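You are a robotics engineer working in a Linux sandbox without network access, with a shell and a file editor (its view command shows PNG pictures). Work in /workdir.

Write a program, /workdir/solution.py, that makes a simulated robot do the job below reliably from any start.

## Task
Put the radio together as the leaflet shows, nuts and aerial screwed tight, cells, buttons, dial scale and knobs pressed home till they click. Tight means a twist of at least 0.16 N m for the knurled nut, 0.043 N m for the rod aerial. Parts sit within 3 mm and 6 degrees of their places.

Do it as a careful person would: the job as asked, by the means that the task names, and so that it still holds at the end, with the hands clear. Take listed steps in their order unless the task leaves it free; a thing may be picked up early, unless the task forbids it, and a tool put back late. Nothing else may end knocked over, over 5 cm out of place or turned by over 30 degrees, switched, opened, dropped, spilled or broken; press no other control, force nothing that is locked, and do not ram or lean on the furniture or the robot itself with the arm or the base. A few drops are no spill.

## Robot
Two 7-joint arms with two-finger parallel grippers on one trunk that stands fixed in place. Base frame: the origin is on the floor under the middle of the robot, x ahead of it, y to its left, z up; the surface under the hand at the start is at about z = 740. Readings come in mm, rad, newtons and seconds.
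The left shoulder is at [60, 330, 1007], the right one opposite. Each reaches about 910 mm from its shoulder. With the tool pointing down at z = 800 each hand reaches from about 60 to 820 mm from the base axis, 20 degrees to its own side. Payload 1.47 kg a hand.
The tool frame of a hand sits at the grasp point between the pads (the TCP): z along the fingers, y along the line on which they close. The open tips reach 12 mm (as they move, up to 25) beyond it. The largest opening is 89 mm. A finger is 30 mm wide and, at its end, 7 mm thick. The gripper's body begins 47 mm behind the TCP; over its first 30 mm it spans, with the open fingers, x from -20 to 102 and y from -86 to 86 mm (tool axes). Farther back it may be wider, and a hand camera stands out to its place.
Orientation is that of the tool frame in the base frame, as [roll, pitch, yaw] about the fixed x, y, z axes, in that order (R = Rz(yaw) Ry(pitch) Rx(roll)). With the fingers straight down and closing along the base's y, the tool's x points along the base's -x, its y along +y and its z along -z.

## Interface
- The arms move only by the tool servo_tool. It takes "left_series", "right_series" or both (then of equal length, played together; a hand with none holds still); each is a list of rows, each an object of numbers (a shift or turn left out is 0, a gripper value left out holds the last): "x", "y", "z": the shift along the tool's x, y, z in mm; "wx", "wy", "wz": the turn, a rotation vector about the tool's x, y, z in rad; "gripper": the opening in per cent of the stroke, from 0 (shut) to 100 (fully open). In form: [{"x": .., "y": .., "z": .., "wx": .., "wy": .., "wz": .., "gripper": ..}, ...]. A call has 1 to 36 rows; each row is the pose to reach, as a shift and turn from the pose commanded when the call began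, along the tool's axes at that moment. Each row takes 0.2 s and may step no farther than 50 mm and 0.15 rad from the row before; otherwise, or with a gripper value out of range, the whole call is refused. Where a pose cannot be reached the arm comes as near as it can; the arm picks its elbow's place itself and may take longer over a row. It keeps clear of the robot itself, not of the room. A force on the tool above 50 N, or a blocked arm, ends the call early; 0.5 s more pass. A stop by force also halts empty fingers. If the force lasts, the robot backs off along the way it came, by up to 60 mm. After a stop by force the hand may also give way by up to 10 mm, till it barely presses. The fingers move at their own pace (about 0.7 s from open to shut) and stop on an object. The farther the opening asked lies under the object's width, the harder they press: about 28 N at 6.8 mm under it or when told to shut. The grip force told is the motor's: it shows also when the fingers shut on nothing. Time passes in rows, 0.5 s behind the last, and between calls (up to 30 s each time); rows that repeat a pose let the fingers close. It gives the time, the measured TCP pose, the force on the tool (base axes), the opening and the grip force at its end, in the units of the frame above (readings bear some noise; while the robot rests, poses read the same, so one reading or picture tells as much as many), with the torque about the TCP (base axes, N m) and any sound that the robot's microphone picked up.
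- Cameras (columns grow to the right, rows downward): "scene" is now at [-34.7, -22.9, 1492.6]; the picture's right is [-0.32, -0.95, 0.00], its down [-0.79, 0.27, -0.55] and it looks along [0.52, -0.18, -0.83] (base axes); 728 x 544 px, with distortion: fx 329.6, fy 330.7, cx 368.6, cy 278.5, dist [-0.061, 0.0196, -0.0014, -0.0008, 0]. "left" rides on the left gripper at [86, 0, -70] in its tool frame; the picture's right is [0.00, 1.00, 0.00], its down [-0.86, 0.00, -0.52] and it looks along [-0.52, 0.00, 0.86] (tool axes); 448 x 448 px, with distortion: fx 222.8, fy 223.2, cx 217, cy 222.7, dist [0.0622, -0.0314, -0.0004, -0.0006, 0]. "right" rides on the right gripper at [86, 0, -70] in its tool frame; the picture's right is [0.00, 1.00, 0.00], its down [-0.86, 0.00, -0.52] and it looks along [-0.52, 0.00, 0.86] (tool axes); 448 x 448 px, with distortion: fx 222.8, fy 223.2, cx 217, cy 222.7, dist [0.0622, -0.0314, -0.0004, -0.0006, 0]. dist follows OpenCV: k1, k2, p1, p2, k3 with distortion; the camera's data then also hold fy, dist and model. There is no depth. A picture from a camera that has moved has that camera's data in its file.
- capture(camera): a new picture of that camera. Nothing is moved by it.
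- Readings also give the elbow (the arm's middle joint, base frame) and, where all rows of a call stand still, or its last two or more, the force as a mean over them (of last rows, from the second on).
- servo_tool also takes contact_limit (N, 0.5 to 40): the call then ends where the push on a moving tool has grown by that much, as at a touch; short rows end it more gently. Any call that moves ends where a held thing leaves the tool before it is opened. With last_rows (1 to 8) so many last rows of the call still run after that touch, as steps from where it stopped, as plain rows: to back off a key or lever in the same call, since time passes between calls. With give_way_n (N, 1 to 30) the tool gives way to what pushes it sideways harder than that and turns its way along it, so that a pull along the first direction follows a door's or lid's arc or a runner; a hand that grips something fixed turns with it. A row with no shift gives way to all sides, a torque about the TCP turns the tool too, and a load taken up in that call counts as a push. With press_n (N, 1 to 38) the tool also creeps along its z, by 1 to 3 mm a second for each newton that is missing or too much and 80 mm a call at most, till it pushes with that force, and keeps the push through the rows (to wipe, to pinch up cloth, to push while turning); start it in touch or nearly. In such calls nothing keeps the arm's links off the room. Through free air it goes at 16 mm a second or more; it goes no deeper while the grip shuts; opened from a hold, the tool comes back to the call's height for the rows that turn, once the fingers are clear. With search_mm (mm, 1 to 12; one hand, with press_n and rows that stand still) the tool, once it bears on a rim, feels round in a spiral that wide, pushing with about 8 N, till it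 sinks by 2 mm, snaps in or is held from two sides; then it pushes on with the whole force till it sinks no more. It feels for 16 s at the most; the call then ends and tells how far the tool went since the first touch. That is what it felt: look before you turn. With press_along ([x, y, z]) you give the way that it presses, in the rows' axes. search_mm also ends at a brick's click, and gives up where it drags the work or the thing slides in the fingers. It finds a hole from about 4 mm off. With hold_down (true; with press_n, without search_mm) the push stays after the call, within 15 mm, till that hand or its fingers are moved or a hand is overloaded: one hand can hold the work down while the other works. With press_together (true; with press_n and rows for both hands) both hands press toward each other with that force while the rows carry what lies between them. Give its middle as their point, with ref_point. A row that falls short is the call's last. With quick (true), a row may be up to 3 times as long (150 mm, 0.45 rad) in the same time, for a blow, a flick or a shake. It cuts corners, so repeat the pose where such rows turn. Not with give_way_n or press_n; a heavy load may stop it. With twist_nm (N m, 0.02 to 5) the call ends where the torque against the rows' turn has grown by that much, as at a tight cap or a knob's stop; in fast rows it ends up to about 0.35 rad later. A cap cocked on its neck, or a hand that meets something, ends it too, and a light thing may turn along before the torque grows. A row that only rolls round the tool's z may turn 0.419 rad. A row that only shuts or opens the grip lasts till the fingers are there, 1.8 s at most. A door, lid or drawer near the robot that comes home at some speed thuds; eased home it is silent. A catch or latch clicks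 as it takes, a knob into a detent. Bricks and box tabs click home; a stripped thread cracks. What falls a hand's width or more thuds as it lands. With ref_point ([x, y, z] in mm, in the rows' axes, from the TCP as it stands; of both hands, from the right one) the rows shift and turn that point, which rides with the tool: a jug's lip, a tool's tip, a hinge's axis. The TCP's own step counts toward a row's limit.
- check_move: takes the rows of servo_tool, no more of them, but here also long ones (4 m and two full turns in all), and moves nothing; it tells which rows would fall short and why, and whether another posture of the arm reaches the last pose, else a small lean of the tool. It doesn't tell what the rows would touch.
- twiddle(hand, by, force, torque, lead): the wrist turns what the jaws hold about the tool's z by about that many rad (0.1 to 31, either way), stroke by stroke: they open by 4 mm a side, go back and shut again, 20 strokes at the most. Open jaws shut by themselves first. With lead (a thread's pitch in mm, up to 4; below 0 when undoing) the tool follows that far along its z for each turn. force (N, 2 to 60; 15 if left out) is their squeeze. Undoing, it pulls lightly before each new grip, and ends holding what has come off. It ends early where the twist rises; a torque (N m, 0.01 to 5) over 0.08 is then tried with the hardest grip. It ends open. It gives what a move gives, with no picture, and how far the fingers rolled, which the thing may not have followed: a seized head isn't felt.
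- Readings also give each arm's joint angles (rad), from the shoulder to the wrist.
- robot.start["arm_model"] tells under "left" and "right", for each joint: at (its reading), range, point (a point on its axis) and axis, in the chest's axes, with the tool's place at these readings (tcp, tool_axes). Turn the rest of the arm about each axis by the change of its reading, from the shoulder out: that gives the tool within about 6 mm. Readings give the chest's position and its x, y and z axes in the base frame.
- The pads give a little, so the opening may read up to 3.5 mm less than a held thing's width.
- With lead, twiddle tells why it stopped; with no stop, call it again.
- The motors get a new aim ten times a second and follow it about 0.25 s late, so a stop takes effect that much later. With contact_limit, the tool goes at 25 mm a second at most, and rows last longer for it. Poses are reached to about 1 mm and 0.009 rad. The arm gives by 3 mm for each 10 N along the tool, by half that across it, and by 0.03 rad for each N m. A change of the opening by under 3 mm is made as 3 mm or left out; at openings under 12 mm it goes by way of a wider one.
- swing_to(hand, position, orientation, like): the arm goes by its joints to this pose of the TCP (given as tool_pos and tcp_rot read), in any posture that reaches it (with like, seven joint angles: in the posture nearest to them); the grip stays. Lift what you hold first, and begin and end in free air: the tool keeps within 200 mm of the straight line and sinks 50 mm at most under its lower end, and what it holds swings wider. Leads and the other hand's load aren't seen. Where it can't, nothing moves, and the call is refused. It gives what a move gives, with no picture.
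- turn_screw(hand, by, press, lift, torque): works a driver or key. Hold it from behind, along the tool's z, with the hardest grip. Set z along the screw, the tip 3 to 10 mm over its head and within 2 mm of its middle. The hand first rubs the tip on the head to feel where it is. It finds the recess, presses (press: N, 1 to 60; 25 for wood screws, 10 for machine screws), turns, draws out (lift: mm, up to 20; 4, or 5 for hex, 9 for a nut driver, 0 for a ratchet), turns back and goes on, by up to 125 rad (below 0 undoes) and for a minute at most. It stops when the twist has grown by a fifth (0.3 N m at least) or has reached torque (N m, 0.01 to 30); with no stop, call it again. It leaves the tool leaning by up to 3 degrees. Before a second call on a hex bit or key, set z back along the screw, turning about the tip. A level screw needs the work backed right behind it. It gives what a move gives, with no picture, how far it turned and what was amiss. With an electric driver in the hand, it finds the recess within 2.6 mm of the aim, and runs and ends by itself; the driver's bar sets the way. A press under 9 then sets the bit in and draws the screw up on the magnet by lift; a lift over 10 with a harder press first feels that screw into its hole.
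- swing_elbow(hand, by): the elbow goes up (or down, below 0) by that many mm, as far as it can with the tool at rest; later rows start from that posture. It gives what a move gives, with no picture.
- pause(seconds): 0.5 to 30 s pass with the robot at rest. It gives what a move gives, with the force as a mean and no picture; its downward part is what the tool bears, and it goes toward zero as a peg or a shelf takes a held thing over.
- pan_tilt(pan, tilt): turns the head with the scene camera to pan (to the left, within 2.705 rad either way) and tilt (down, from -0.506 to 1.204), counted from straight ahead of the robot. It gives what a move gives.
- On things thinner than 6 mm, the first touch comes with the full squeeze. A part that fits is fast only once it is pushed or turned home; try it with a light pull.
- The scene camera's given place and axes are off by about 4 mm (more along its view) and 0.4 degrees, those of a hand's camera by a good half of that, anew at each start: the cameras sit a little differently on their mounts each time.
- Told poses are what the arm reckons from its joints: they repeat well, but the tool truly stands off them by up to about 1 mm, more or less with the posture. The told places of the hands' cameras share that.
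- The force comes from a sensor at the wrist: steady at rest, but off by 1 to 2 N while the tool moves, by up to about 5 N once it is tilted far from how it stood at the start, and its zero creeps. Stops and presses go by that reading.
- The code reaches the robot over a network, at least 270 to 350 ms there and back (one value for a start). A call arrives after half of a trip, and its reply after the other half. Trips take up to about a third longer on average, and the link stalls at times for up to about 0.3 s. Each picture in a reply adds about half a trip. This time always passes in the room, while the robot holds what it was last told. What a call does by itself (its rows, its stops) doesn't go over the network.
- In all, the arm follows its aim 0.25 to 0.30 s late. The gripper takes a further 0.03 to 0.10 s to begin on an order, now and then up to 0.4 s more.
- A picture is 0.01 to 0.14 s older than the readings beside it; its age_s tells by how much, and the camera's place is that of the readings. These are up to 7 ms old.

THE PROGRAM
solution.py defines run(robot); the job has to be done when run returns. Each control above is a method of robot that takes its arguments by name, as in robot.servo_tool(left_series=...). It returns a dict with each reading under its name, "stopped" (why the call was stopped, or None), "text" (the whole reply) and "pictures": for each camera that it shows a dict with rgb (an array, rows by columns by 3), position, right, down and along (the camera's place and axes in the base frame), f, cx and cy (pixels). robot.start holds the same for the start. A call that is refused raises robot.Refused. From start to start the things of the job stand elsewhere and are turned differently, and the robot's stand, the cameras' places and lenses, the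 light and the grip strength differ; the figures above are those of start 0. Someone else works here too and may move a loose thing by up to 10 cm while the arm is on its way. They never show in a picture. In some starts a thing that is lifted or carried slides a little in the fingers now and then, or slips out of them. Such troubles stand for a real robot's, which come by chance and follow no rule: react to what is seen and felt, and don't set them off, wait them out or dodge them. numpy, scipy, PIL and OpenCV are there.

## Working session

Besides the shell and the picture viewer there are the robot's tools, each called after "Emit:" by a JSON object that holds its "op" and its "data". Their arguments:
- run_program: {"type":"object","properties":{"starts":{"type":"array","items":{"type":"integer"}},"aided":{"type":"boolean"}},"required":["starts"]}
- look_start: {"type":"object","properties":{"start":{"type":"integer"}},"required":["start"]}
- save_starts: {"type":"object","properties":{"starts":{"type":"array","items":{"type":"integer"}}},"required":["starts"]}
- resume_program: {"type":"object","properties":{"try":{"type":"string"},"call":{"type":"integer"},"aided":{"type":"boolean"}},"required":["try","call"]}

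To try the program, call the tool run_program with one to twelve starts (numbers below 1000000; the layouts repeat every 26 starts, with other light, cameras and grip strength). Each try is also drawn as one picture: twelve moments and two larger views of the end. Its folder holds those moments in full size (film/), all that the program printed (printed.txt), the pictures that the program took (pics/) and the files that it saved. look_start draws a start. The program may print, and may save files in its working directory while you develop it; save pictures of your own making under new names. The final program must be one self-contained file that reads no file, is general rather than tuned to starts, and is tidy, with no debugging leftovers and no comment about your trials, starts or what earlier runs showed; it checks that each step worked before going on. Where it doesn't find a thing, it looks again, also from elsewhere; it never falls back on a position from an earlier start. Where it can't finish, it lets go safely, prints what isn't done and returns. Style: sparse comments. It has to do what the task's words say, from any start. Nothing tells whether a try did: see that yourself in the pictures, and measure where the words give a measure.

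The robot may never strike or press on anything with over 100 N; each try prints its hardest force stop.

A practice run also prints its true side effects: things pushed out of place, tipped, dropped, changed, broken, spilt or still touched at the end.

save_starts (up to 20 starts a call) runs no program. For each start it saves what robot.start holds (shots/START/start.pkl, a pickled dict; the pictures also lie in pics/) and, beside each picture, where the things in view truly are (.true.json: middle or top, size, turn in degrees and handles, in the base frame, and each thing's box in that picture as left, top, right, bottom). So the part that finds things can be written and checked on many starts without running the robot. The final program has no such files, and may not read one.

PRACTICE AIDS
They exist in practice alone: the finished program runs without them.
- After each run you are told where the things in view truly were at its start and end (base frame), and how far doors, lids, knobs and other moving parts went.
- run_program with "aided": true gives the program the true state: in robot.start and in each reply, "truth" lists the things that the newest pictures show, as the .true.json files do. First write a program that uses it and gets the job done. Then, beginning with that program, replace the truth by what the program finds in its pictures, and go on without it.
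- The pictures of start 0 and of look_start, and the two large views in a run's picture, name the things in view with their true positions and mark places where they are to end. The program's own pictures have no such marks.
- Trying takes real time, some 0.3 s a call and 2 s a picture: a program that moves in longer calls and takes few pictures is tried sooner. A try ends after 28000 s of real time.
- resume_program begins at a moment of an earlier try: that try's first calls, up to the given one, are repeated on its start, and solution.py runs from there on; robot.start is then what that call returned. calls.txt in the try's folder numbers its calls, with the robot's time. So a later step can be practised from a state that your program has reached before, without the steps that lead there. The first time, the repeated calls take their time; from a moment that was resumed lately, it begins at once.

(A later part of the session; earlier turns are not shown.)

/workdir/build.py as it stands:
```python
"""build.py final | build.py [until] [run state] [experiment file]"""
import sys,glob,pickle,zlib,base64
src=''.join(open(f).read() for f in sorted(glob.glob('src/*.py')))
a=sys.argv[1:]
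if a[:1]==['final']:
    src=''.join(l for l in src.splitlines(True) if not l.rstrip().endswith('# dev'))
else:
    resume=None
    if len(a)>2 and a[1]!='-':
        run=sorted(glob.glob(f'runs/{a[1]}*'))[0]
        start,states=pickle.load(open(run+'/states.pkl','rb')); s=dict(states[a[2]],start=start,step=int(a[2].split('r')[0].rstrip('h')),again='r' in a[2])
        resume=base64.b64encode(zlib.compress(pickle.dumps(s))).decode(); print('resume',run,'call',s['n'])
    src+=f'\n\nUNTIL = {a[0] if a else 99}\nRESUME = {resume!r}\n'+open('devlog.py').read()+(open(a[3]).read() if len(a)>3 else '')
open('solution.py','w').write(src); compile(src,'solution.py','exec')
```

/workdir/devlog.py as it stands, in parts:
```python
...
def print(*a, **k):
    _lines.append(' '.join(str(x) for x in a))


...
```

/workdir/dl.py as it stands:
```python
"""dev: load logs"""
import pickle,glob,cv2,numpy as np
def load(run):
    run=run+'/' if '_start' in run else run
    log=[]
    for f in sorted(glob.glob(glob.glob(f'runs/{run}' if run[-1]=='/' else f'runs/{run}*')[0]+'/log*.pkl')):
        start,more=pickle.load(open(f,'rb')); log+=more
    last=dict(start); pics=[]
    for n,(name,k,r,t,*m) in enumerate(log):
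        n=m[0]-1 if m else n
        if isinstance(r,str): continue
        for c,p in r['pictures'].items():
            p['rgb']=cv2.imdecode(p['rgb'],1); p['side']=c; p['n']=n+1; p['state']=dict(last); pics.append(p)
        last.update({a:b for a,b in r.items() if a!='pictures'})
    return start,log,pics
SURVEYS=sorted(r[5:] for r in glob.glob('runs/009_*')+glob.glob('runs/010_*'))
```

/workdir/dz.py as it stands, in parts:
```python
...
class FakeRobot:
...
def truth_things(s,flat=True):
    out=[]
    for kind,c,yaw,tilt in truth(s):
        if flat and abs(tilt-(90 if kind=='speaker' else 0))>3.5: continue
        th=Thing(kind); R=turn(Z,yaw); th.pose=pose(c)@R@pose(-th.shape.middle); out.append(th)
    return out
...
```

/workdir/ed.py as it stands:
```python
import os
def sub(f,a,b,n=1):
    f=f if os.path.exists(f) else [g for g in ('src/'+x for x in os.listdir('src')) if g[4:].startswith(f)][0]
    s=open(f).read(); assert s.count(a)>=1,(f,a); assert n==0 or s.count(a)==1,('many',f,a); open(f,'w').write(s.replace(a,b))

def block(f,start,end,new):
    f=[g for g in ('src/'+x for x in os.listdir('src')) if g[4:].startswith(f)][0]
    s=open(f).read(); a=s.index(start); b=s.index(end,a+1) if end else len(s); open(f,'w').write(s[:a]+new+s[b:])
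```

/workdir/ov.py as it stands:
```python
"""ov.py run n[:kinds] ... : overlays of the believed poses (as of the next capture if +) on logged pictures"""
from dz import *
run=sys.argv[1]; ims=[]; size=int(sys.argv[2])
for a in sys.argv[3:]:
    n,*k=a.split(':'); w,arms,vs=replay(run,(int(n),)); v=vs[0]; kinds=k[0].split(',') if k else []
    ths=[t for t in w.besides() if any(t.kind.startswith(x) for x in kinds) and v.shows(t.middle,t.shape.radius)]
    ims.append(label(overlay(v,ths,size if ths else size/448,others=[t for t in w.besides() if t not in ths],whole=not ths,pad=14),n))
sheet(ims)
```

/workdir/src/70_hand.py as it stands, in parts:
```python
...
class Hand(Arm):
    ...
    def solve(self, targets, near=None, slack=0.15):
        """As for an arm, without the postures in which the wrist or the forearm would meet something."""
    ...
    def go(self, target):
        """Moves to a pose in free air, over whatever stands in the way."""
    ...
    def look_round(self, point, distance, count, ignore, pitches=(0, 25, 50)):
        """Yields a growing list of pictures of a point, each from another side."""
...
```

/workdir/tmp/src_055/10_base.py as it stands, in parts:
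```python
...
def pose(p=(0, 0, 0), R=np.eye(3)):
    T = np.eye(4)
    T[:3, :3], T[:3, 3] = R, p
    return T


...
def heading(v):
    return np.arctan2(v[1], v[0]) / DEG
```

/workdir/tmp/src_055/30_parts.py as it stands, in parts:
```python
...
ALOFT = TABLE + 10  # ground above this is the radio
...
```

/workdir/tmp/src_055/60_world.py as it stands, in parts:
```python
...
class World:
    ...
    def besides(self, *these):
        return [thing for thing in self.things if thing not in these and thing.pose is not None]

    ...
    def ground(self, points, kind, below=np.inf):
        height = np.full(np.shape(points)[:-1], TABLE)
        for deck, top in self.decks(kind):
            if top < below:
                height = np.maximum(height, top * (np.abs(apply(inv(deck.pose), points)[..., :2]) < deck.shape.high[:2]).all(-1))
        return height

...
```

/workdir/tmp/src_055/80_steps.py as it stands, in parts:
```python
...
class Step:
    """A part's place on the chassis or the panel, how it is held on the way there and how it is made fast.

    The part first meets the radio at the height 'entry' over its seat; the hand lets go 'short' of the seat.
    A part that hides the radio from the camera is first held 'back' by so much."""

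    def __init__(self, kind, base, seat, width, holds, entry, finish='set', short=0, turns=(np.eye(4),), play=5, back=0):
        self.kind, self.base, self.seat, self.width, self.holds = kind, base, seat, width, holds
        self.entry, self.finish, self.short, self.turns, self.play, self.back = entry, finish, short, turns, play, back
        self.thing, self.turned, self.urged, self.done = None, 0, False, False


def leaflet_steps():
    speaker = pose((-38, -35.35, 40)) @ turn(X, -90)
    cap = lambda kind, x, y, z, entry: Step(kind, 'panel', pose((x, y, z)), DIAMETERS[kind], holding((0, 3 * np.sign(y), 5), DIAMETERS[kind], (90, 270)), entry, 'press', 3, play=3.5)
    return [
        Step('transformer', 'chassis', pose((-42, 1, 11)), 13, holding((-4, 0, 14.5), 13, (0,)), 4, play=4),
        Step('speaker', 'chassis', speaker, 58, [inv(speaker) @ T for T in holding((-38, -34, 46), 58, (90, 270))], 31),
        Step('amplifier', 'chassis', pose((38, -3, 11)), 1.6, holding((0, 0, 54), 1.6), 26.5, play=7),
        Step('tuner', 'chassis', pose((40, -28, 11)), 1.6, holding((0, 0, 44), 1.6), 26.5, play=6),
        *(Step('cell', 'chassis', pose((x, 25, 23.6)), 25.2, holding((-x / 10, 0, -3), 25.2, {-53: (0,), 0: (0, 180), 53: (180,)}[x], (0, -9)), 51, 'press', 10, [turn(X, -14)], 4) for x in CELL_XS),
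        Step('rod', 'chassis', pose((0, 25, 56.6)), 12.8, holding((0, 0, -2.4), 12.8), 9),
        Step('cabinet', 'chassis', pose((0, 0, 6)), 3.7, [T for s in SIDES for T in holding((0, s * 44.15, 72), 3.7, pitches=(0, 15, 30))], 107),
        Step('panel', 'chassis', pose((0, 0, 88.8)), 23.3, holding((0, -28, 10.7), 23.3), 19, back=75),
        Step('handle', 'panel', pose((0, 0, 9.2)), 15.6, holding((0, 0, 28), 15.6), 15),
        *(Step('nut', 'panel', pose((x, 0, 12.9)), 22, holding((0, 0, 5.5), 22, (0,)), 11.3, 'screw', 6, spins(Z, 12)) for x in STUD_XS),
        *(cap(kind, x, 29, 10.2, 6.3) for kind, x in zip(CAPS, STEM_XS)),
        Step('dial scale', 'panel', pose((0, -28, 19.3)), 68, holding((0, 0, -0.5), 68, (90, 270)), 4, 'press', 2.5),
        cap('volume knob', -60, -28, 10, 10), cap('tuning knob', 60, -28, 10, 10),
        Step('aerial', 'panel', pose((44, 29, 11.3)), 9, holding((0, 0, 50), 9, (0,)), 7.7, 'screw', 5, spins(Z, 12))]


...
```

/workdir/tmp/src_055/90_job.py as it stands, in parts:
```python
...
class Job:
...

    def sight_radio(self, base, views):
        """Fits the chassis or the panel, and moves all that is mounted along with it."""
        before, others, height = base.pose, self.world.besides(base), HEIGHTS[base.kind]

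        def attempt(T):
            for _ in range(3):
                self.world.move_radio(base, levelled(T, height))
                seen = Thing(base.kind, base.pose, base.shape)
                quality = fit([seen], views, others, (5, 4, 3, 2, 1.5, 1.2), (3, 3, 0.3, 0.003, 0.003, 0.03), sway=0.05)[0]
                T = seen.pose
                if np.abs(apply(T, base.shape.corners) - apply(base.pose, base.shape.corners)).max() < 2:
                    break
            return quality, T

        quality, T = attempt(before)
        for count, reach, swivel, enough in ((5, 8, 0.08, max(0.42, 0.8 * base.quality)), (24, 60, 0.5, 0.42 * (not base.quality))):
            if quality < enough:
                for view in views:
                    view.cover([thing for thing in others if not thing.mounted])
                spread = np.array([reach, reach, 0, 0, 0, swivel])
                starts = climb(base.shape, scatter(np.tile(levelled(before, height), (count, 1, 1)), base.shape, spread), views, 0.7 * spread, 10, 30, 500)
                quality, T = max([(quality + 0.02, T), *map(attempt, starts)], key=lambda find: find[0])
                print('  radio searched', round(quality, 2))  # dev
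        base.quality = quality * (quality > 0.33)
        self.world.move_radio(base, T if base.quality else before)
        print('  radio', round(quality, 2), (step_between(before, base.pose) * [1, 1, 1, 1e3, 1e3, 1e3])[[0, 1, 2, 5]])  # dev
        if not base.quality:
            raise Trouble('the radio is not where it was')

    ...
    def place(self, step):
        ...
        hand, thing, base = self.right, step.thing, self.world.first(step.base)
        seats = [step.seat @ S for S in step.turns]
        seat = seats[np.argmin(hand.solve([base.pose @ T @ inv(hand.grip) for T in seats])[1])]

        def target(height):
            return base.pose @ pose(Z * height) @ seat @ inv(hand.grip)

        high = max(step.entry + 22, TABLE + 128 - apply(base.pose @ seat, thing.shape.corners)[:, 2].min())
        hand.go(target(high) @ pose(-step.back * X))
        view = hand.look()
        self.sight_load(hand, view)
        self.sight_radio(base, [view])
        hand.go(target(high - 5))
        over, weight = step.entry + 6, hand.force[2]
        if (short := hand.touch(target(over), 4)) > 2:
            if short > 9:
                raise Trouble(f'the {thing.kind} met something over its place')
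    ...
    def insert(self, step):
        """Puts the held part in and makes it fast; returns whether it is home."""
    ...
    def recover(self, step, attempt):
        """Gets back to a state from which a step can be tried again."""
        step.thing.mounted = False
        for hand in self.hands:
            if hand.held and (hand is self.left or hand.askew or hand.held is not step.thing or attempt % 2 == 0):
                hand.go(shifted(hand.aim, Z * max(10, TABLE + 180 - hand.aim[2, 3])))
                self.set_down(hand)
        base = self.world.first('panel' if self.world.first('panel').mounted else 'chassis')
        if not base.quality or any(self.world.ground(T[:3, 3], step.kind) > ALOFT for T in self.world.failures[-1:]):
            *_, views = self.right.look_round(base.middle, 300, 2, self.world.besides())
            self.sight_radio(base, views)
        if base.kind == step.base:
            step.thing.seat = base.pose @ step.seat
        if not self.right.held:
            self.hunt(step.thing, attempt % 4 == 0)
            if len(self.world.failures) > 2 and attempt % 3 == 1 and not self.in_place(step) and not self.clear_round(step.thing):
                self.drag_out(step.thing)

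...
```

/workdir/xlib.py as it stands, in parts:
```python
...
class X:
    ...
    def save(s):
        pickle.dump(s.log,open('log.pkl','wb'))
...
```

View /workdir/tmp/a.png

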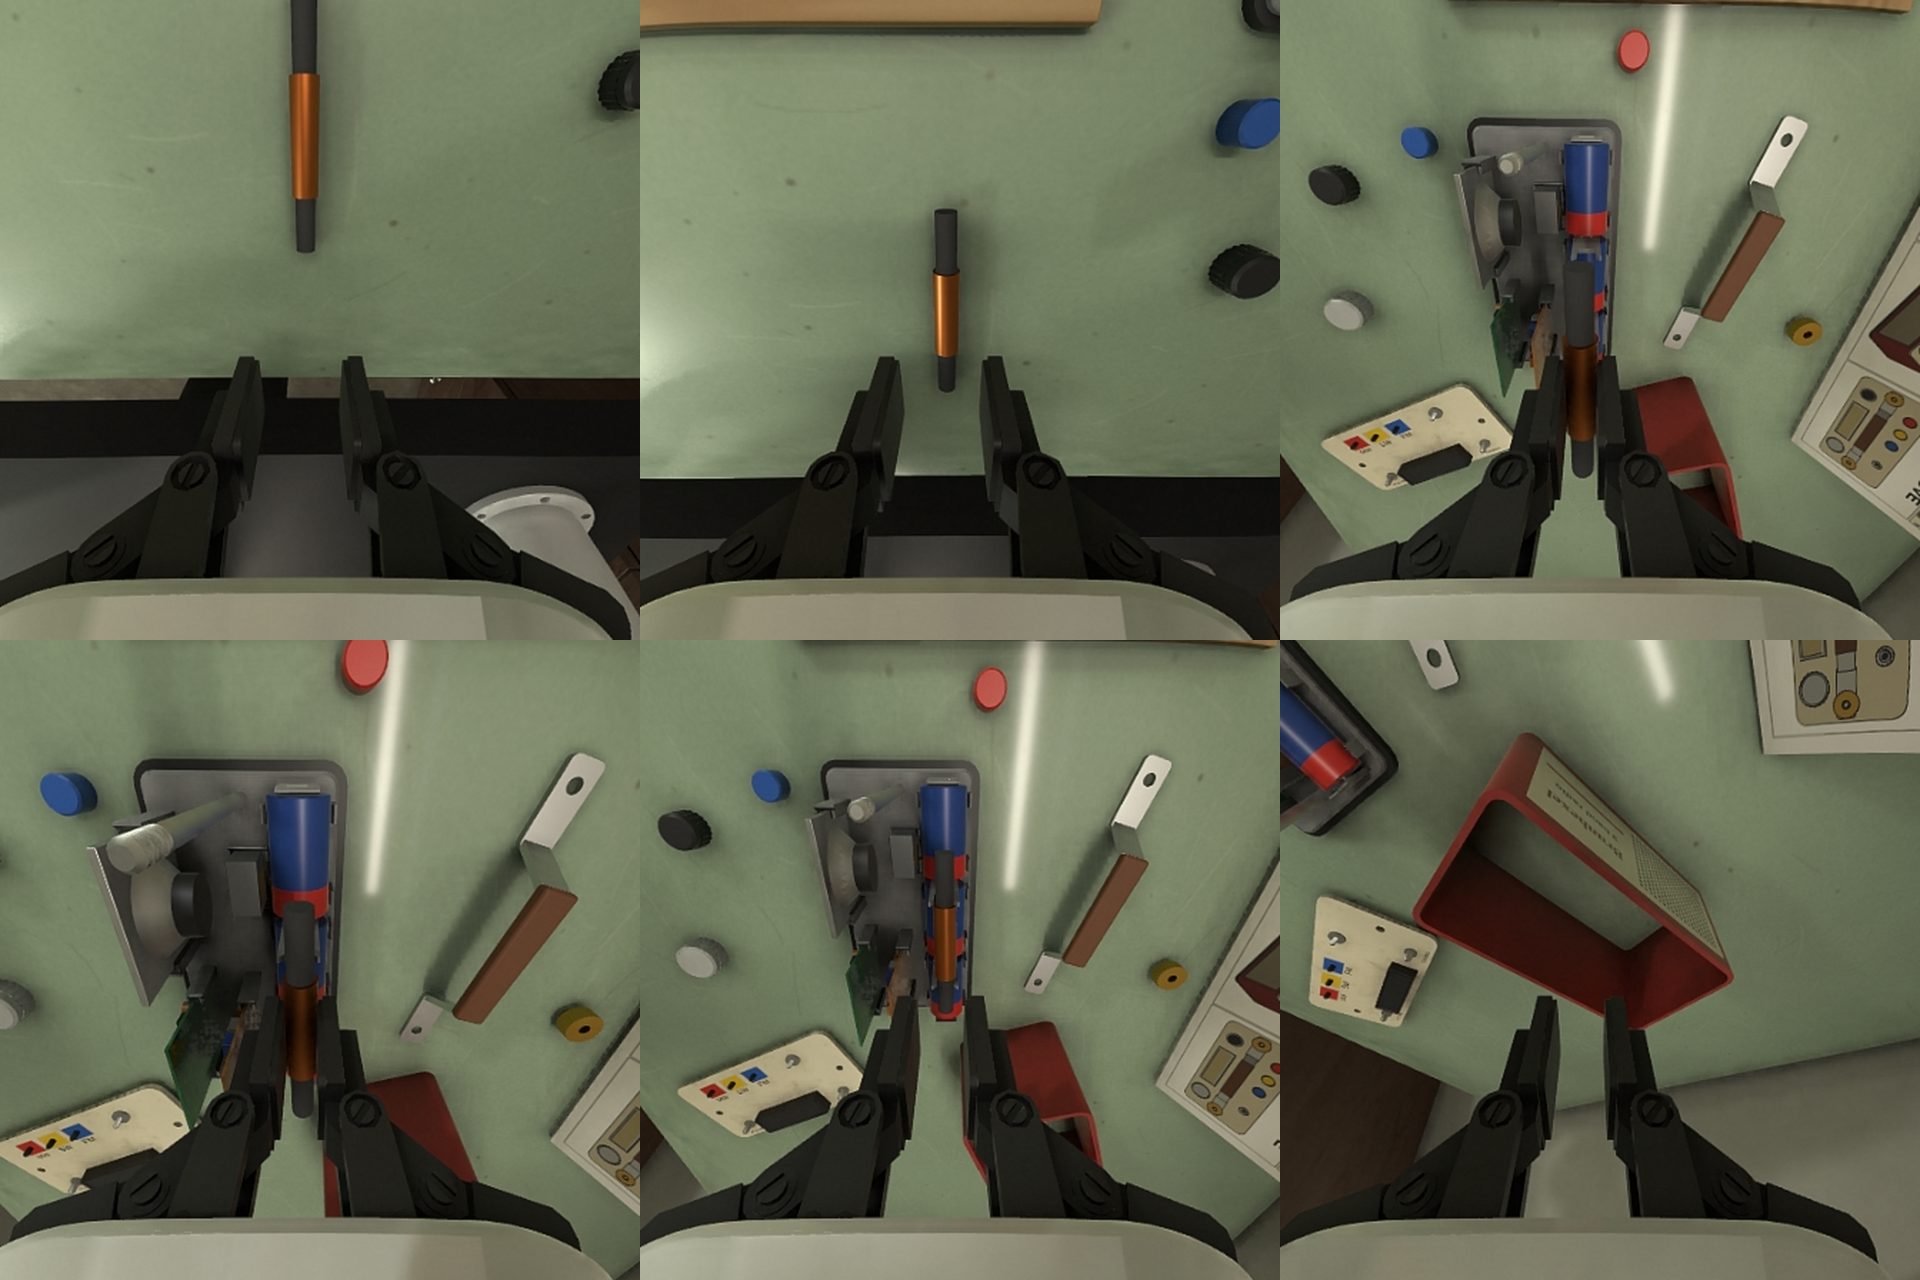

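```bash
cd /workdir && python3 - <<'EOF'
from PIL import Image
R='runs/056_start127/pics/'
sel=[389,396,404,407,412,418]
ims=[Image.open(R+f'{n:03d}_right.png').resize((640,640),Image.LANCZOS) for n in sel]
W=Image.new('RGB',(1920,1280))
for i,im in enumerate(ims): W.paste(im,((i%3)*640,(i//3)*640))
W.save('tmp/a.png'); print(sel)
EOF
cat runs/056_start127/pics/407_right.json; ls runs/056_start127/pics | sort -n | head -60 | tr '\n' ' '
```

```text
[389, 396, 404, 407, 412, 418]
{"position": [522.5, -409.4, 960.9], "right": [-1.0, 0.0024, -0.0085], "down": [-0.0024, 0.8545, 0.5194], "along": [0.0086, 0.5194, -0.8545], "f": 222.8, "cx": 217.0, "cy": 222.7, "fy": 223.2, "dist": [0.0622, -0.0314, -0.0004, -0.0006, 0], "model": "radial", "age_s": 0.056}000_left.json 000_left.png 000_right.json 000_right.png 000_scene.json 000_scene.png 004_right.json 004_right.png 006_right.json 006_right.png 009_right.json 009_right.png 011_right.json 011_right.png 014_right.json 014_right.png 016_right.json 016_right.png 019_right.json 019_right.png 021_right.json 021_right.png 025_left.json 025_left.png 027_left.json 027_left.png 030_left.json 030_left.png 032_left.json 032_left.png 036_right.json 036_right.png 039_right.json 039_right.png 042_right.json 042_right.png 047_right.json 047_right.png 054_right.json 054_right.png 056_right.json 056_right.png 066_right.json 066_right.png 070_right.json 070_right.png 076_right.json 076_right.png 083_left.json 083_left.png 085_left.json 085_left.png 097_right.json 097_right.png 099_right.json 099_right.png 111_right.json 111_right.png 115_right.json 115_right.png 
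```

View /workdir/tmp/a.png

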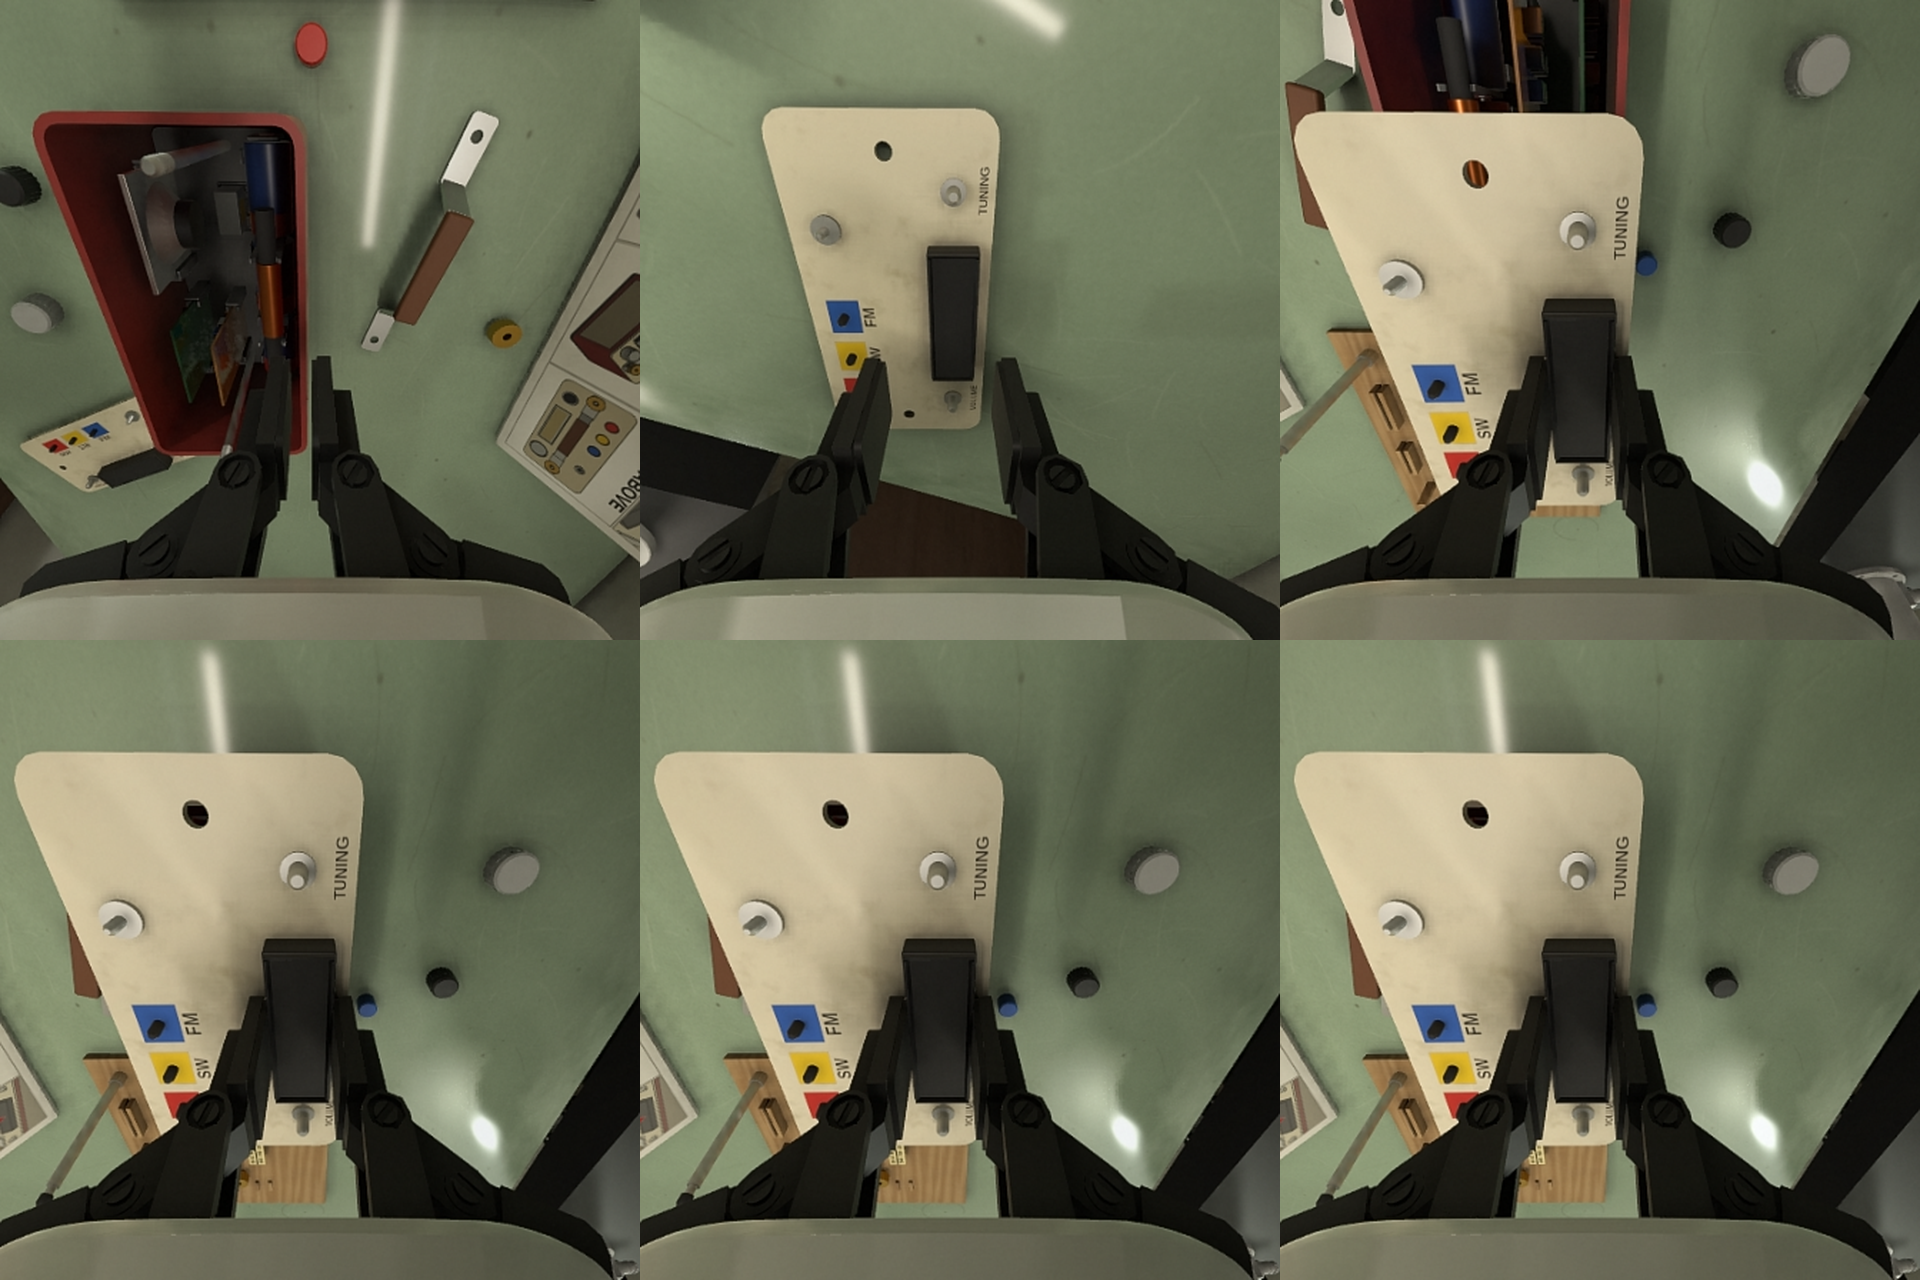

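```bash
cd /workdir && for f in runs/04[0-9]*/dev.txt runs/050*/dev.txt; do awk '/^=== 9 panel/{p=1} /^=== 10/{p=0} p&&/^  (radio|down)/{printf "%s; ", substr($0,3,60)} END{print ""}' $f | cut -c1-230; done | grep . | head -70
```

```text
radio 0.69 [ 0.08  1.4  -0.39 -1.13]; down -0.2 [ 0.78 -0.29 -0.19  3.06 -4.13 -2.69] [-0.4  0.6  ; radio searched 0.57; radio 0.57 [-0.67 -1.11 -0.43  0.23]; 
radio 0.68 [-0.62 -0.13 -0.09  2.74]; down 0.3 [-0.17  0.59  0.3  -1.49 -0.15 -3.71] [-2.2  0.3  2; radio 0.75 [-0.1  -0.02 -0.27 -1.65]; 
radio 0.71 [0.16 0.39 0.04 1.13]; down -0.0 [ 0.    0.27 -0.02  1.33  0.2  -0.38] [-0.1 -0.5  ; radio 0.58 [ 0.04 -0.48 -0.05 -0.77]; 
radio 0.65 [-1.03 -1.45 -0.51 -0.48]; down -0.1 [ 0.51  0.42 -0.07  3.18  2.16  0.06] [0.3 0.5 2. ; radio 0.68 [ 1.13  0.1  -0.13 -0.02]; 
radio 0.71 [-0.95  0.23 -0.62  2.69]; down 0.2 [-0.5  -0.1   0.17  0.32 -0.06 -1.69] [-0.3 -0.4  0; radio searched 0.58; radio 0.58 [-0.68 -0.45 -0.01  2.26]; 
radio 0.66 [-1.06  0.29 -0.73  8.46]; down -0.1 [ 0.39 -0.05 -0.06 -1.74 -0.5   3.63] [-0.9  0.1  ; radio 0.67 [-0.95 -0.28 -0.19  5.02]; 
radio 0.61 [-0.26  0.67 -0.64  5.34]; down 0.4 [-0.35 -0.27  0.44  0.88 -0.24 -0.93] [ 0.5 -0.2  0; radio searched 0.43; radio 0.43 [-0.35  0.06  0.06 -0.43]; 
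radio 0.7 [ 0.13  0.32 -0.27  4.64]; down -0.0 [-0.25  0.38 -0.01  0.2  -1.19 -1.22] [ 0.1 -0.5  ; radio searched 0.53; radio 0.53 [ 0.63 -1.04 -0.13 -4.01]; 
radio 0.6 [ 0.25 -0.53  0.37 -2.  ]; down -0.3 [ 0.04  0.22 -0.3   4.75 -1.26  0.18] [-2.3  1.3  ; radio 0.69 [-0.03  0.87 -0.11 -7.04]; 
radio 0.69 [ 0.54  0.16  0.46 -0.1 ]; down -0.3 [-0.17  0.08 -0.27  1.78 -1.86  1.03] [-0.1  0.5  ; radio 0.65 [ 0.36  0.01 -0.32  2.21]; 
radio 0.6 [-0.31 -0.38  0.3  -2.92]; down -0.1 [-0.    0.3  -0.1   0.59 -0.95  3.83] [-0.1  0.3  ; radio 0.6 [-0.28  0.1  -0.12 10.91]; 
radio 0.68 [-0.11 -0.17 -0.55 -5.65]; down 0.4 [-0.05  0.02  0.41 -0.62 -2.14 -0.05] [ 0.7 -0.1  2; radio 0.62 [-0.81 -0.56 -0.35  0.6 ]; 
radio 0.72 [ 0.13  0.29 -0.01  1.44]; down 0.2 [-0.09  0.22  0.22  1.86 -4.38  0.56] [-0.2 -0.2 -1; radio 0.69 [-0.18 -0.84 -0.35 -0.39]; 
radio 0.7 [-1.34 -0.18 -0.59 -1.45]; down -0.0 [-0.29  0.23 -0.   -4.12  0.57 -3.17] [-0.3 -0.6  ; radio 0.68 [ 0.23  0.19 -0.19 -0.7 ]; 
radio 0.65 [ 0.51 -0.09 -0.01  1.16]; down 0.3 [-0.16 -0.33  0.27 -1.72  0.21  1.73] [-0.6 -0.2  2; radio 0.63 [-0.62  0.25  0.1   2.88]; 
radio 0.58 [ 0.04 -1.02 -0.17 -2.56]; down 0.4 [-0.34 -0.57  0.37  2.64 -2.39 -0.93] [-0.1  0.5  0; radio searched 0.42; radio 0.42 [-0.6   0.39 -0.23 -0.02]; 
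radio 0.61 [ -2.14  -1.07  -0.42 -13.12]; down 0.6 [ 0.03 -0.68  0.57 -1.19 -2.   -2.01] [-0.9  0.1  2; radio 0.72 [-0.35  1.51 -0.13 -1.5 ]; 
radio 0.74 [ 0.08  0.13 -0.01 -4.98]; down 0.1 [ 0.22 -0.38  0.09  2.77 -0.1   1.32] [-1.   0.5  1; radio 0.64 [ 0.94  0.1  -0.09 -2.71]; 
radio 0.69 [ 0.66 -0.63 -0.18  2.23]; down -0.2 [-0.13 -0.1  -0.19  4.89  1.71 -5.22] [ 0.  -0.3  ; radio 0.69 [-0.58  0.26 -0.26 -2.49]; 
radio 0.69 [ 0.25 -0.19  0.46 -3.55]; down 0.5 [-0.08 -0.11  0.54 -3.43 -1.14 -3.12] [-0.1 -0.3 -0; radio 0.58 [-0.07  0.71 -0.2  -1.29]; 
radio 0.62 [ 0.3  -0.19 -0.01  3.2 ]; down 0.3 [ 0.06 -0.02  0.27 -0.55 -3.69 -1.4 ] [-0.5 -0.1  2; radio 0.73 [ 0.45 -0.22 -0.1  -0.14]; 
radio 0.61 [ 1.04 -1.35 -0.63 -5.6 ]; down 17.1 [-0.35 -0.07 17.08 -2.98  0.53 -2.11] [-0.5 -0.2 -; down -0.2 [ 0.8  -0.42 -0.17  4.47  0.48 -2.06] [-0.7 -0.7  ; radio 0.55 [ 1.27  0.37 -0.36 -1.06]; 
radio 0.7 [-0.08  0.7  -0.35 -0.06]; down 0.2 [0.03 0.52 0.19 1.16 1.11 1.23] [-0.7  0.2  2.3]; radio 0.65 [0.06 0.3  0.14 1.3 ]; 
radio 0.71 [-0.08 -0.11 -0.02 -0.31]; down 0.2 [ 0.16 -0.64  0.16 -0.61 -1.08 -0.2 ] [0.4 0.  3.5]; radio 0.69 [-0.23  0.17 -0.12  1.73]; 
radio 0.59 [-0.37 -0.64 -0.5   7.44]; down 0.1 [-0.01 -0.75  0.13 -1.53 -1.16 -1.41] [-1.1 -0.2  2; radio searched 0.53; radio 0.53 [ -1.1    2.38   0.13 -40.27]; radio searched 0.55; radio 0.55 [ 2.98 -3.96  0.07 40.66]; 
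radio 0.59 [-3.   -0.14  0.36 -8.51]; down 18.9 [-0.94 -0.18 18.95  1.65 -4.18 -2.37] [-1.  -0.3  ; down 0.1 [-1.52  0.26  0.09 -3.37 -1.57  0.91] [-1.5 -0.8  2; radio 0.67 [ 1.83  0.78 -0.3  -0.85]; 
radio 0.72 [-0.27  0.47 -0.1   0.81]; down 0.2 [-0.04  0.29  0.16  1.34  3.2  -1.42] [-0.6 -0.2  2; radio 0.61 [ 0.2   0.16 -0.2   2.97]; 
radio 0.6 [-1.06 -1.04 -0.18  6.26]; down -0.2 [-0.13  0.37 -0.16  1.12 -0.67 -1.01] [-0.9  0.9  ; radio searched 0.46; radio 0.46 [-0.07  0.31 -0.41 -0.89]; 
radio 0.63 [ 0.2   0.18 -0.24  5.58]; down 0.3 [ 0.13 -0.15  0.33 -0.03 -1.15  0.65] [-0.1  0.1  1; radio searched 0.51; radio 0.51 [-0.15 -0.16 -0.22 -2.  ]; 
radio 0.67 [0.16 0.74 0.63 1.3 ]; down -0.5 [-0.21  0.24 -0.46  1.83 -1.16  0.25] [-0.5  0.1  ; radio 0.59 [-0.3   0.46 -0.38  0.44]; 
radio 0.72 [ 0.71 -0.19  0.06  7.55]; down 0.2 [ 0.11 -0.22  0.16  1.84 -1.72  2.12] [-0.9  0.   3; radio 0.61 [-0.16  0.54 -0.09  0.77]; 
radio 0.68 [-0.53  0.58 -0.94 -1.1 ]; down -0.1 [-0.22  0.31 -0.14  5.6  -1.59  0.77] [-1.  -0.2  ; radio 0.73 [ 0.44  0.48 -0.07 -1.3 ]; 
radio 0.68 [-1.06 -0.11 -0.87 -0.09]; down 0.0 [-0.36  0.28  0.01  0.05 -0.66  0.02] [-0.7 -0.3  2; radio searched 0.53; radio 0.53 [-0.15  0.79 -0.02 -1.58]; 
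radio 0.67 [0.27 0.33 0.37 4.11]; down -0.1 [ 0.43  0.55 -0.11  3.06 -1.54 -1.6 ] [-0.5  0.   ; radio searched 0.65; radio 0.65 [ 0.06 -0.12 -0.14 -1.35]; 
radio 0.61 [-1.07 -0.9  -0.39  5.02]; down 0.1 [ 0.01 -0.6   0.06 -2.35  1.53  2.89] [0.1 0.  2.8]; radio 0.77 [ 0.01 -1.31 -0.05 -0.27]; 
radio 0.6 [3.4  0.54 0.21 6.72]; down 18.7 [-0.13  0.36 18.66  4.58 -1.19 -1.69] [-0.5  0.2  ; down 18.8 [-1.87 -0.15 18.78 -3.51  0.7  -2.24] [-0.1  0.4 -; down -0.1 [ 0.32 -0.23 -0.11  4.52  0.38  3.2 ] [ 0.1  0.7 -; radio searc
radio 0.55 [ 0.33  0.12  0.03 -0.47]; down 0.2 [-0.1   0.37  0.24  1.22  2.13  0.67] [-0.5  0.3  2; radio searched 0.44; radio 0.44 [-0.44 -0.33 -0.28  1.48]; 
radio 0.68 [ 0.42 -0.19  0.07 -3.23]; down 0.2 [ 0.45  0.03  0.18 -1.41 -1.11 -2.42] [-0.6 -0.4  3; radio 0.56 [-0.14 -0.73 -0.02 -0.64]; 
radio 0.71 [-0.1  -0.15 -0.08 -1.52]; down -0.1 [ 0.19  0.1  -0.13  1.96 -2.31  2.44] [-0.7 -0.4  ; radio 0.58 [-0.07 -0.61 -0.25  1.6 ]; 
radio 0.71 [-0.79 -0.31 -0.43 -0.41]; down 0.0 [ 0.29  0.05  0.02  4.49 -0.86 -1.53] [-0.4  0.1 -0; radio 0.7 [-0.85 -0.74  0.02 -3.9 ]; 
radio 0.69 [-0.08  0.2  -0.1   8.43]; down -0.2 [ 0.32  0.14 -0.16  1.35  0.3  -0.52] [-1.   0.1  ; radio 0.68 [-1.47 -0.64 -0.07  0.79]; 
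radio 0.62 [ 0.67  1.07 -0.19  3.7 ]; down -0.2 [-0.3  -0.16 -0.15  1.14  0.88  2.46] [ 0.4 -0.7  ; radio searched 0.46; radio 0.46 [ 0.1  -0.77 -0.23  0.85]; 
radio 0.67 [-0.08 -0.24 -0.53  1.77]; down 0.3 [-0.45 -0.34  0.32  2.87 -0.12 -0.95] [-1.1 -0.9  1; radio 0.57 [ 0.5  -0.55  0.09 -0.83]; 
radio 0.68 [ 0.09  0.66 -0.41  3.13]; down -0.3 [ 0.25  0.12 -0.27  1.87  0.31  1.53] [-0.4  0.   ; radio 0.61 [ 0.13 -0.6  -0.28 -1.49]; 
radio 0.66 [-0.76  0.2   0.13  4.53]; down -0.0 [ 0.19  0.07 -0.03  0.59 -0.5   2.05] [-0.8 -0.2  ; radio 0.72 [-0.94 -0.35 -0.01 -1.52]; 
radio 0.57 [-2.33 -2.22 -0.06 -4.29]; down 0.8 [-0.13 -0.02  0.78 -7.51 -1.28  1.18] [-0.1  0.4  0; radio 0.69 [-0.28  1.62  0.06  0.77]; 
radio 0.73 [-0.27  0.65 -0.1   1.95]; down 0.4 [-0.15  0.03  0.35 -2.33 -2.05  2.54] [-0.4 -0.1  0; radio 0.77 [-1.14 -0.22  0.04  3.44]; 
radio 0.65 [ 0.53 -0.08 -0.02  1.43]; down 0.1 [ 0.45  0.43  0.06 -0.   -2.52 -4.76] [-1.  -0.6  2; radio searched 0.49; radio 0.49 [ 1.33 -3.27 -0.33 -4.83]; radio 0.64 [-1.83  2.2   0.03  2.37]; 
radio 0.7 [ 0.01 -0.59 -0.15 -1.04]; down 0.1 [ 0.57 -0.26  0.07 -0.26  1.93 -4.21] [-0.6  0.2  2; radio 0.63 [ 0.97 -0.4   0.04 -1.85]; 
radio 0.65 [ 0.48 -0.44 -0.59 -1.28]; down -0.1 [ 0.18 -0.52 -0.09  3.45  0.22  1.27] [-1.2 -0.4  ; radio searched 0.61; radio 0.61 [-0.03 -0.92 -0.01  3.41]; 
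radio 0.68 [ 0.13 -0.37 -0.05  0.35]; down -0.2 [-0.47  0.65 -0.21  0.84 -0.42 -2.81] [-0.3  0.4  ; radio searched 0.45; radio 0.45 [-0.25  0.73 -0.27 -2.1 ]; 
radio 0.66 [-0.24  0.46 -0.15 -0.01]; down 0.3 [-0.09 -0.71  0.33  2.5   2.33 -4.34] [-1.5 -0.5  3; radio searched 0.53; radio 0.53 [ 1.33  0.08 -0.07 -6.63]; 
```

```bash
cd /workdir && cp -r src tmp/src_056 && cat > /tmp/e.py <<'EOF'
import sys; sys.path.insert(0,'/workdir')
from ed import *
sub('90', """        def target(height):
            return base.pose @ pose(Z * height) @ seat @ inv(hand.grip)
""", """        def target(height, back=0):
            return base.pose @ pose((0, back, height)) @ seat @ inv(hand.grip)
""")
sub('90', "hand.go(target(high) @ pose(-step.back * X))", "hand.go(target(high, step.back))")
sub('80', "A part that hides the radio from the camera is first held 'back' by so much.", "A part that would hide the radio from the camera is first held that far toward its 'back'.")
sub('80', "19, back=75)", "19, back=70)")
sub('90', """    def sight_radio(self, base, views):
""", """    def sight_radio(self, base, views, thorough=False):
""")
sub('90', "(5, 8, 0.08, max(0.42, 0.8 * base.quality))", "(5, 8, 0.08, 1 if thorough else max(0.42, 0.8 * base.quality))")
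sub('90', """        if not base.quality or any(self.world.ground(T[:3, 3], step.kind) > ALOFT for T in self.world.failures[-1:]):
            *_, views = self.right.look_round(base.middle, 300, 2, self.world.besides())
            self.sight_radio(base, views)
""", """        if not base.quality or attempt % 4 == 2 or any(self.world.ground(T[:3, 3], step.kind) > ALOFT for T in self.world.failures[-1:]):
            *_, views = self.right.look_round(base.middle, 300, 2, self.world.besides())
            self.sight_radio(base, views, True)
""")
EOF
python3 /tmp/e.py; ls -d runs/050* runs/049*; for r in runs/050*; do grep -h "=== 9\|^calibrate" $r/dev.txt | cut -c1-200 | tr '\n' ' '; echo $r; done
```

```text
runs/049_start105
runs/049_start106
runs/049_start107
runs/049_start108
runs/049_start109
runs/049_start110
runs/049_start111
runs/049_start112
runs/049_start113
runs/050_start114
runs/050_start116
runs/050_start117
runs/050_start118
runs/050_start119
runs/050_start120
runs/050_start121
runs/050_start122
runs/050_start123
calibrate 4 [-0.95  0.19 -3.54  1.75  1.55  1.46] [ 539.57 -282.15  739.99] -92.74453422952573 runs/050_start114
calibrate 4 [-0.71 -0.12  0.43 -3.36 -4.62  1.94] [ 537.99 -358.14  740.  ] -93.65068377837018 === 9 panel at call 309 runs/050_start116
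calibrate 4 [-2.82 -1.1  -0.83 -0.99  6.44  1.63] [ 503.32 -332.67  740.03] -157.578797523417 === 9 panel at call 388 runs/050_start117
calibrate 4 [ 1.15  2.98 -5.36 -1.48 -2.07 -1.54] [ 532.47 -344.36  740.  ] -97.40747345948839 === 9 panel at call 363 runs/050_start118
calibrate 4 [-0.63 -0.46 -1.53 -2.84  2.69 -1.48] [ 424.04 -380.73  740.03] -153.9814920002119 === 9 panel at call 424 runs/050_start119
calibrate 4 [-0.25  1.32  1.19 -1.41  4.6  -2.17] [ 484.67 -374.84  740.07] -1.1360286834543867 === 9 panel at call 346 runs/050_start120
calibrate 4 [ 1.57 -0.81  0.7   2.34 -0.77  3.01] [ 356.77 -365.82  740.09] -7.692490422713824 === 9 panel at call 315 runs/050_start121
calibrate 4 [-0.43 -1.27 -3.32 -1.    1.49 -1.8 ] [ 589.93 -322.    739.99] -88.87536620077131 === 9 panel at call 315 runs/050_start122
calibrate 4 [-0.96  0.02  0.74  2.45  1.9  -2.12] [ 515.35 -301.94  740.15] 82.86258740707048 === 9 panel at call 294 runs/050_start123
```

```bash
cd /workdir && cat > /tmp/t.py <<'EOF'
import sys; sys.path.insert(0,'/workdir')
from dz import *
for s in range(26):
    start=pickle.load(open(f'shots/{s}/start.pkl','rb'))
    job=Job(FakeRobot(start)); ch=[t for t in truth_things(s) if t.kind=='chassis']
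    if not ch: print(s,'none'); continue
    T=ch[0].pose; st=job.steps[9]
    out=[]
    for hold in st.holds:
        out.append(job.right.solve([T@pose((0,b,h))@st.seat@hold for b,h in ((0,0),(0,79),(70,41),(35,41))])[1])
    print(s,T[:2,3].round(),round(heading(T[:3,0])),*out)
EOF
python3 /tmp/t.py
```

```text
0 [ 556. -286.] -90 [0.05 0.04 0.03 0.03] [0.04 0.04 0.02 0.03]
1 [ 440. -455.] -162 [0.13 0.12 0.1  0.11] [0.07 0.06 0.04 0.05]
2 [ 501. -410.] -136 [0.09 0.08 0.06 0.07] [0.05 0.04 0.02 0.03]
3 [ 529. -406.] -86 [0.05 0.04 0.02 0.03] [0.06 0.06 0.03 0.04]
4 [ 552. -323.] -77 [0.04 0.03 0.02 0.03] [0.05 0.05 0.03 0.04]
5 [ 419. -288.] -67 [0.12 0.11 0.07 0.09] [0.14 0.13 0.08 0.11]
6 [ 537. -304.] -84 [0.05 0.04 0.03 0.03] [0.05 0.05 0.03 0.04]
7 [ 443. -304.] 95 [0.07 0.07 0.12 0.09] [0.07 0.07 0.12 0.09]
8 [ 366. -276.] 145 [0.16 0.15 0.22 0.19] [0.11 0.11 0.16 0.13]
9 [ 439. -345.] -112 [0.13 0.12 0.07 0.1 ] [0.1  0.1  0.06 0.08]
10 [ 540. -282.] -93 [0.06 0.05 0.03 0.04] [0.05 0.04 0.02 0.03]
11 [ 608. -351.] 66 [0.02 0.02 0.02 0.01] [0.04 0.04 0.04 0.04]
12 [ 538. -358.] -94 [0.05 0.05 0.03 0.04] [0.05 0.05 0.03 0.03]
13 [ 504. -333.] -158 [0.22 0.22 0.09 0.1 ] [0.04 0.03 0.02 0.03]
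14 [ 532. -344.] -97 [0.06 0.05 0.03 0.04] [0.05 0.05 0.03 0.03]
15 [ 424. -381.] -154 [0.16 0.15 0.12 0.13] [0.09 0.08 0.06 0.07]
16 [ 485. -373.] -1 [0.04 0.03 0.04 0.04] [ inf 1.52 2.26 2.15]
17 [ 357. -366.] -8 [0.14 0.13 0.13 0.14] [0.75 0.6  0.47 0.75]
18 [ 590. -322.] -89 [0.03 0.03 0.03 0.03] [0.03 0.03 0.03 0.03]
19 [ 516. -303.] 83 [0.03 0.03 0.06 0.04] [0.04 0.04 0.07 0.05]
20 [ 439. -325.] 38 [0.06 0.06 0.09 0.07] [0.12 0.11 0.15 0.13]
21 [ 490. -260.] 179 [1.29 1.21 2.2  2.11] [0.03 0.03 0.03 0.03]
22 [ 560. -286.] -92 [0.05 0.04 0.03 0.03] [0.04 0.03 0.02 0.03]
23 [ 548. -310.] -89 [0.05 0.04 0.03 0.03] [0.05 0.04 0.02 0.03]
24 [ 447. -328.] -10 [0.07 0.06 0.05 0.06] [1.44 0.9  0.36 0.71]
25 [ 542. -290.] 98 [0.03 0.03 0.05 0.04] [0.03 0.03 0.05 0.04]
```

```bash
cd /workdir && python3 build.py 11 050_start123 9
```

```text
resume runs/050_start123 call 294
```

Emit:
{"op": "resume_program", "data": {"try": "050_start123", "call": 294, "aided": true}}

```text
start 123: the program ran to its end; ended at 667 s after 47 calls; force stops 0; side effects: none; picture: runs/057_start123/film.png
truly, at the start (base frame, mm): radio chassis middle [516.0, -303.0, 796.0], turned 83.0 degrees; transformer middle [478.0, 182.0, 751.0], turned -86.0 degrees; square speaker middle [724.0, 101.0, 750.0], turned -80.0 degrees; amplifier board middle [654.0, -13.0, 783.0], turned -90.0 degrees; tuner board middle [655.0, -89.0, 778.0], turned -90.0 degrees; ferrite rod middle [735.0, -5.0, 746.0], turned 108.0 degrees; radio cabinet middle [768.0, -562.0, 784.0], turned -146.0 degrees; control panel middle [451.0, -625.0, 750.0], turned 177.0 degrees; carrying handle middle [393.0, -352.0, 758.0], turned 62.0 degrees; radio cell middle [464.0, -167.0, 761.0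], turned -87.0 degrees; radio cell middle [353.0, -150.0, 753.0], turned -103.0 degrees; radio cell middle [376.0, -110.0, 753.0], turned 113.0 degrees; knurled nut middle [685.0, 174.0, 746.0], turned 160.0 degrees; knurled nut middle [735.0, -258.0, 746.0], turned -6.0 degrees; red band button middle [607.0, -171.0, 754.0], turned -167.0 degrees; yellow band button middle [492.0, -106.0, 754.0], turned -49.0 degrees
truly, at the end (base frame, mm): radio chassis middle [517.0, -304.0, 796.0], turned 83.0 degrees; transformer middle [511.0, -346.0, 762.0], turned -97.0 degrees; square speaker middle [537.0, -345.0, 780.0], turned 83.0 degrees; amplifier board middle [530.0, -268.0, 786.0], turned 83.0 degrees; tuner board middle [555.0, -268.0, 781.0], turned 83.0 degrees; ferrite rod middle [492.0, -301.0, 797.0], turned 83.0 degrees; radio cabinet middle [517.0, -304.0, 790.0], turned 83.0 degrees; control panel middle [517.0, -304.0, 839.0], turned 83.0 degrees; carrying handle middle [517.0, -304.0, 856.0], turned 83.0 degrees; radio cell middle [486.0, -354.0, 764.0], turned 84.0 degrees; radio cell middle [492.0, -301.0, 764.0], turned 83.0 degrees; radio cell middle [499.0, -249.0, 764.0], turned 83.0 degrees; knurled nut middle [685.0, 174.0, 746.0], turned 160.0 degrees; knurled nut middle [735.0, -258.0, 746.0], turned -6.0 degrees; red band button middle [606.0, -171.0, 754.0], turned -167.0 degrees; yellow band button middle [491.0, -106.0, 754.0], turned -49.0 degrees
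2 done;  ; real 75 cpu 4 MB 148 calls 341 in calls 72
```

```bash
cd /workdir; grep -v "^    \[.*\(servo\|swing\)" runs/057_start123/dev.txt | cut -c1-200; n=$(awk '/capture/{c=$1} /^  radio/{print c; exit}' runs/057_start123/dev.txt | tr -d '[]'); python3 ov.py 057_start123 800 $n:chassis $n
```

```text
=== 9 panel at call 294
    [299] capture right
    [301] capture right
  locate panel True 0.78 [ 451.57 -623.76  750.  ] moved [-1.01  0.75 -0.  ] tilt 0.0 
    [309] capture right
  load kept 0.65 [-0.14 -0.02 -0.09  0.83 -1.02 -0.88]
  radio 0.67 [-0.15  0.93 -0.72 -0.48]
    [312] capture right
  load kept 0.63 [-0.02  0.03  0.   -0.22  0.08 -0.38]
  at entry 0 0 [ 0.78 -0.03 -0.59 -4.33  1.99  4.01]
  down 0.7 [ 0.73 -0.14  0.71  0.85  1.99  4.99] [-0.2  0.1  0.2]
    [318] capture right
  radio searched 0.5
  radio 0.5 [ 0.63  0.08  0.49 -2.58]
  inspect 0.71 1.8 [ 0.56  0.49  0.02  9.06 -1.31  6.39]
=== 10 handle at call 318
    [323] capture right
    [325] capture right
  locate handle True 0.61 [ 392.8  -351.17  758.35] moved [0.51 0.35 0.  ] tilt 0.0 
    [333] capture right
  load kept 0.46 [ 0.01 -0.15  0.01  0.24  0.11 -0.79]
  radio 0.68 [-0.25  0.54  0.13  7.2 ]
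    [336] capture right
  load kept 0.50 [-0.01  0.   -0.01  1.04  0.2  -0.13]
  radio 0.67 [-0.1   0.04  0.04 -0.09]
  at entry 0 0 [ 0.45  0.05 -0.17  4.59  1.28  1.54]
  down -0.4 [-0.13 -0.43 -0.37  4.59  1.28  0.54] [-0.4 -0.2  2.5]
    [341] capture right
  radio 0.65 [-0.07  0.01 -0.11  0.61]
  inspect 0.63 1.5 [ 0.04 -0.22 -0.03 -4.21 -0.6   0.96]
```

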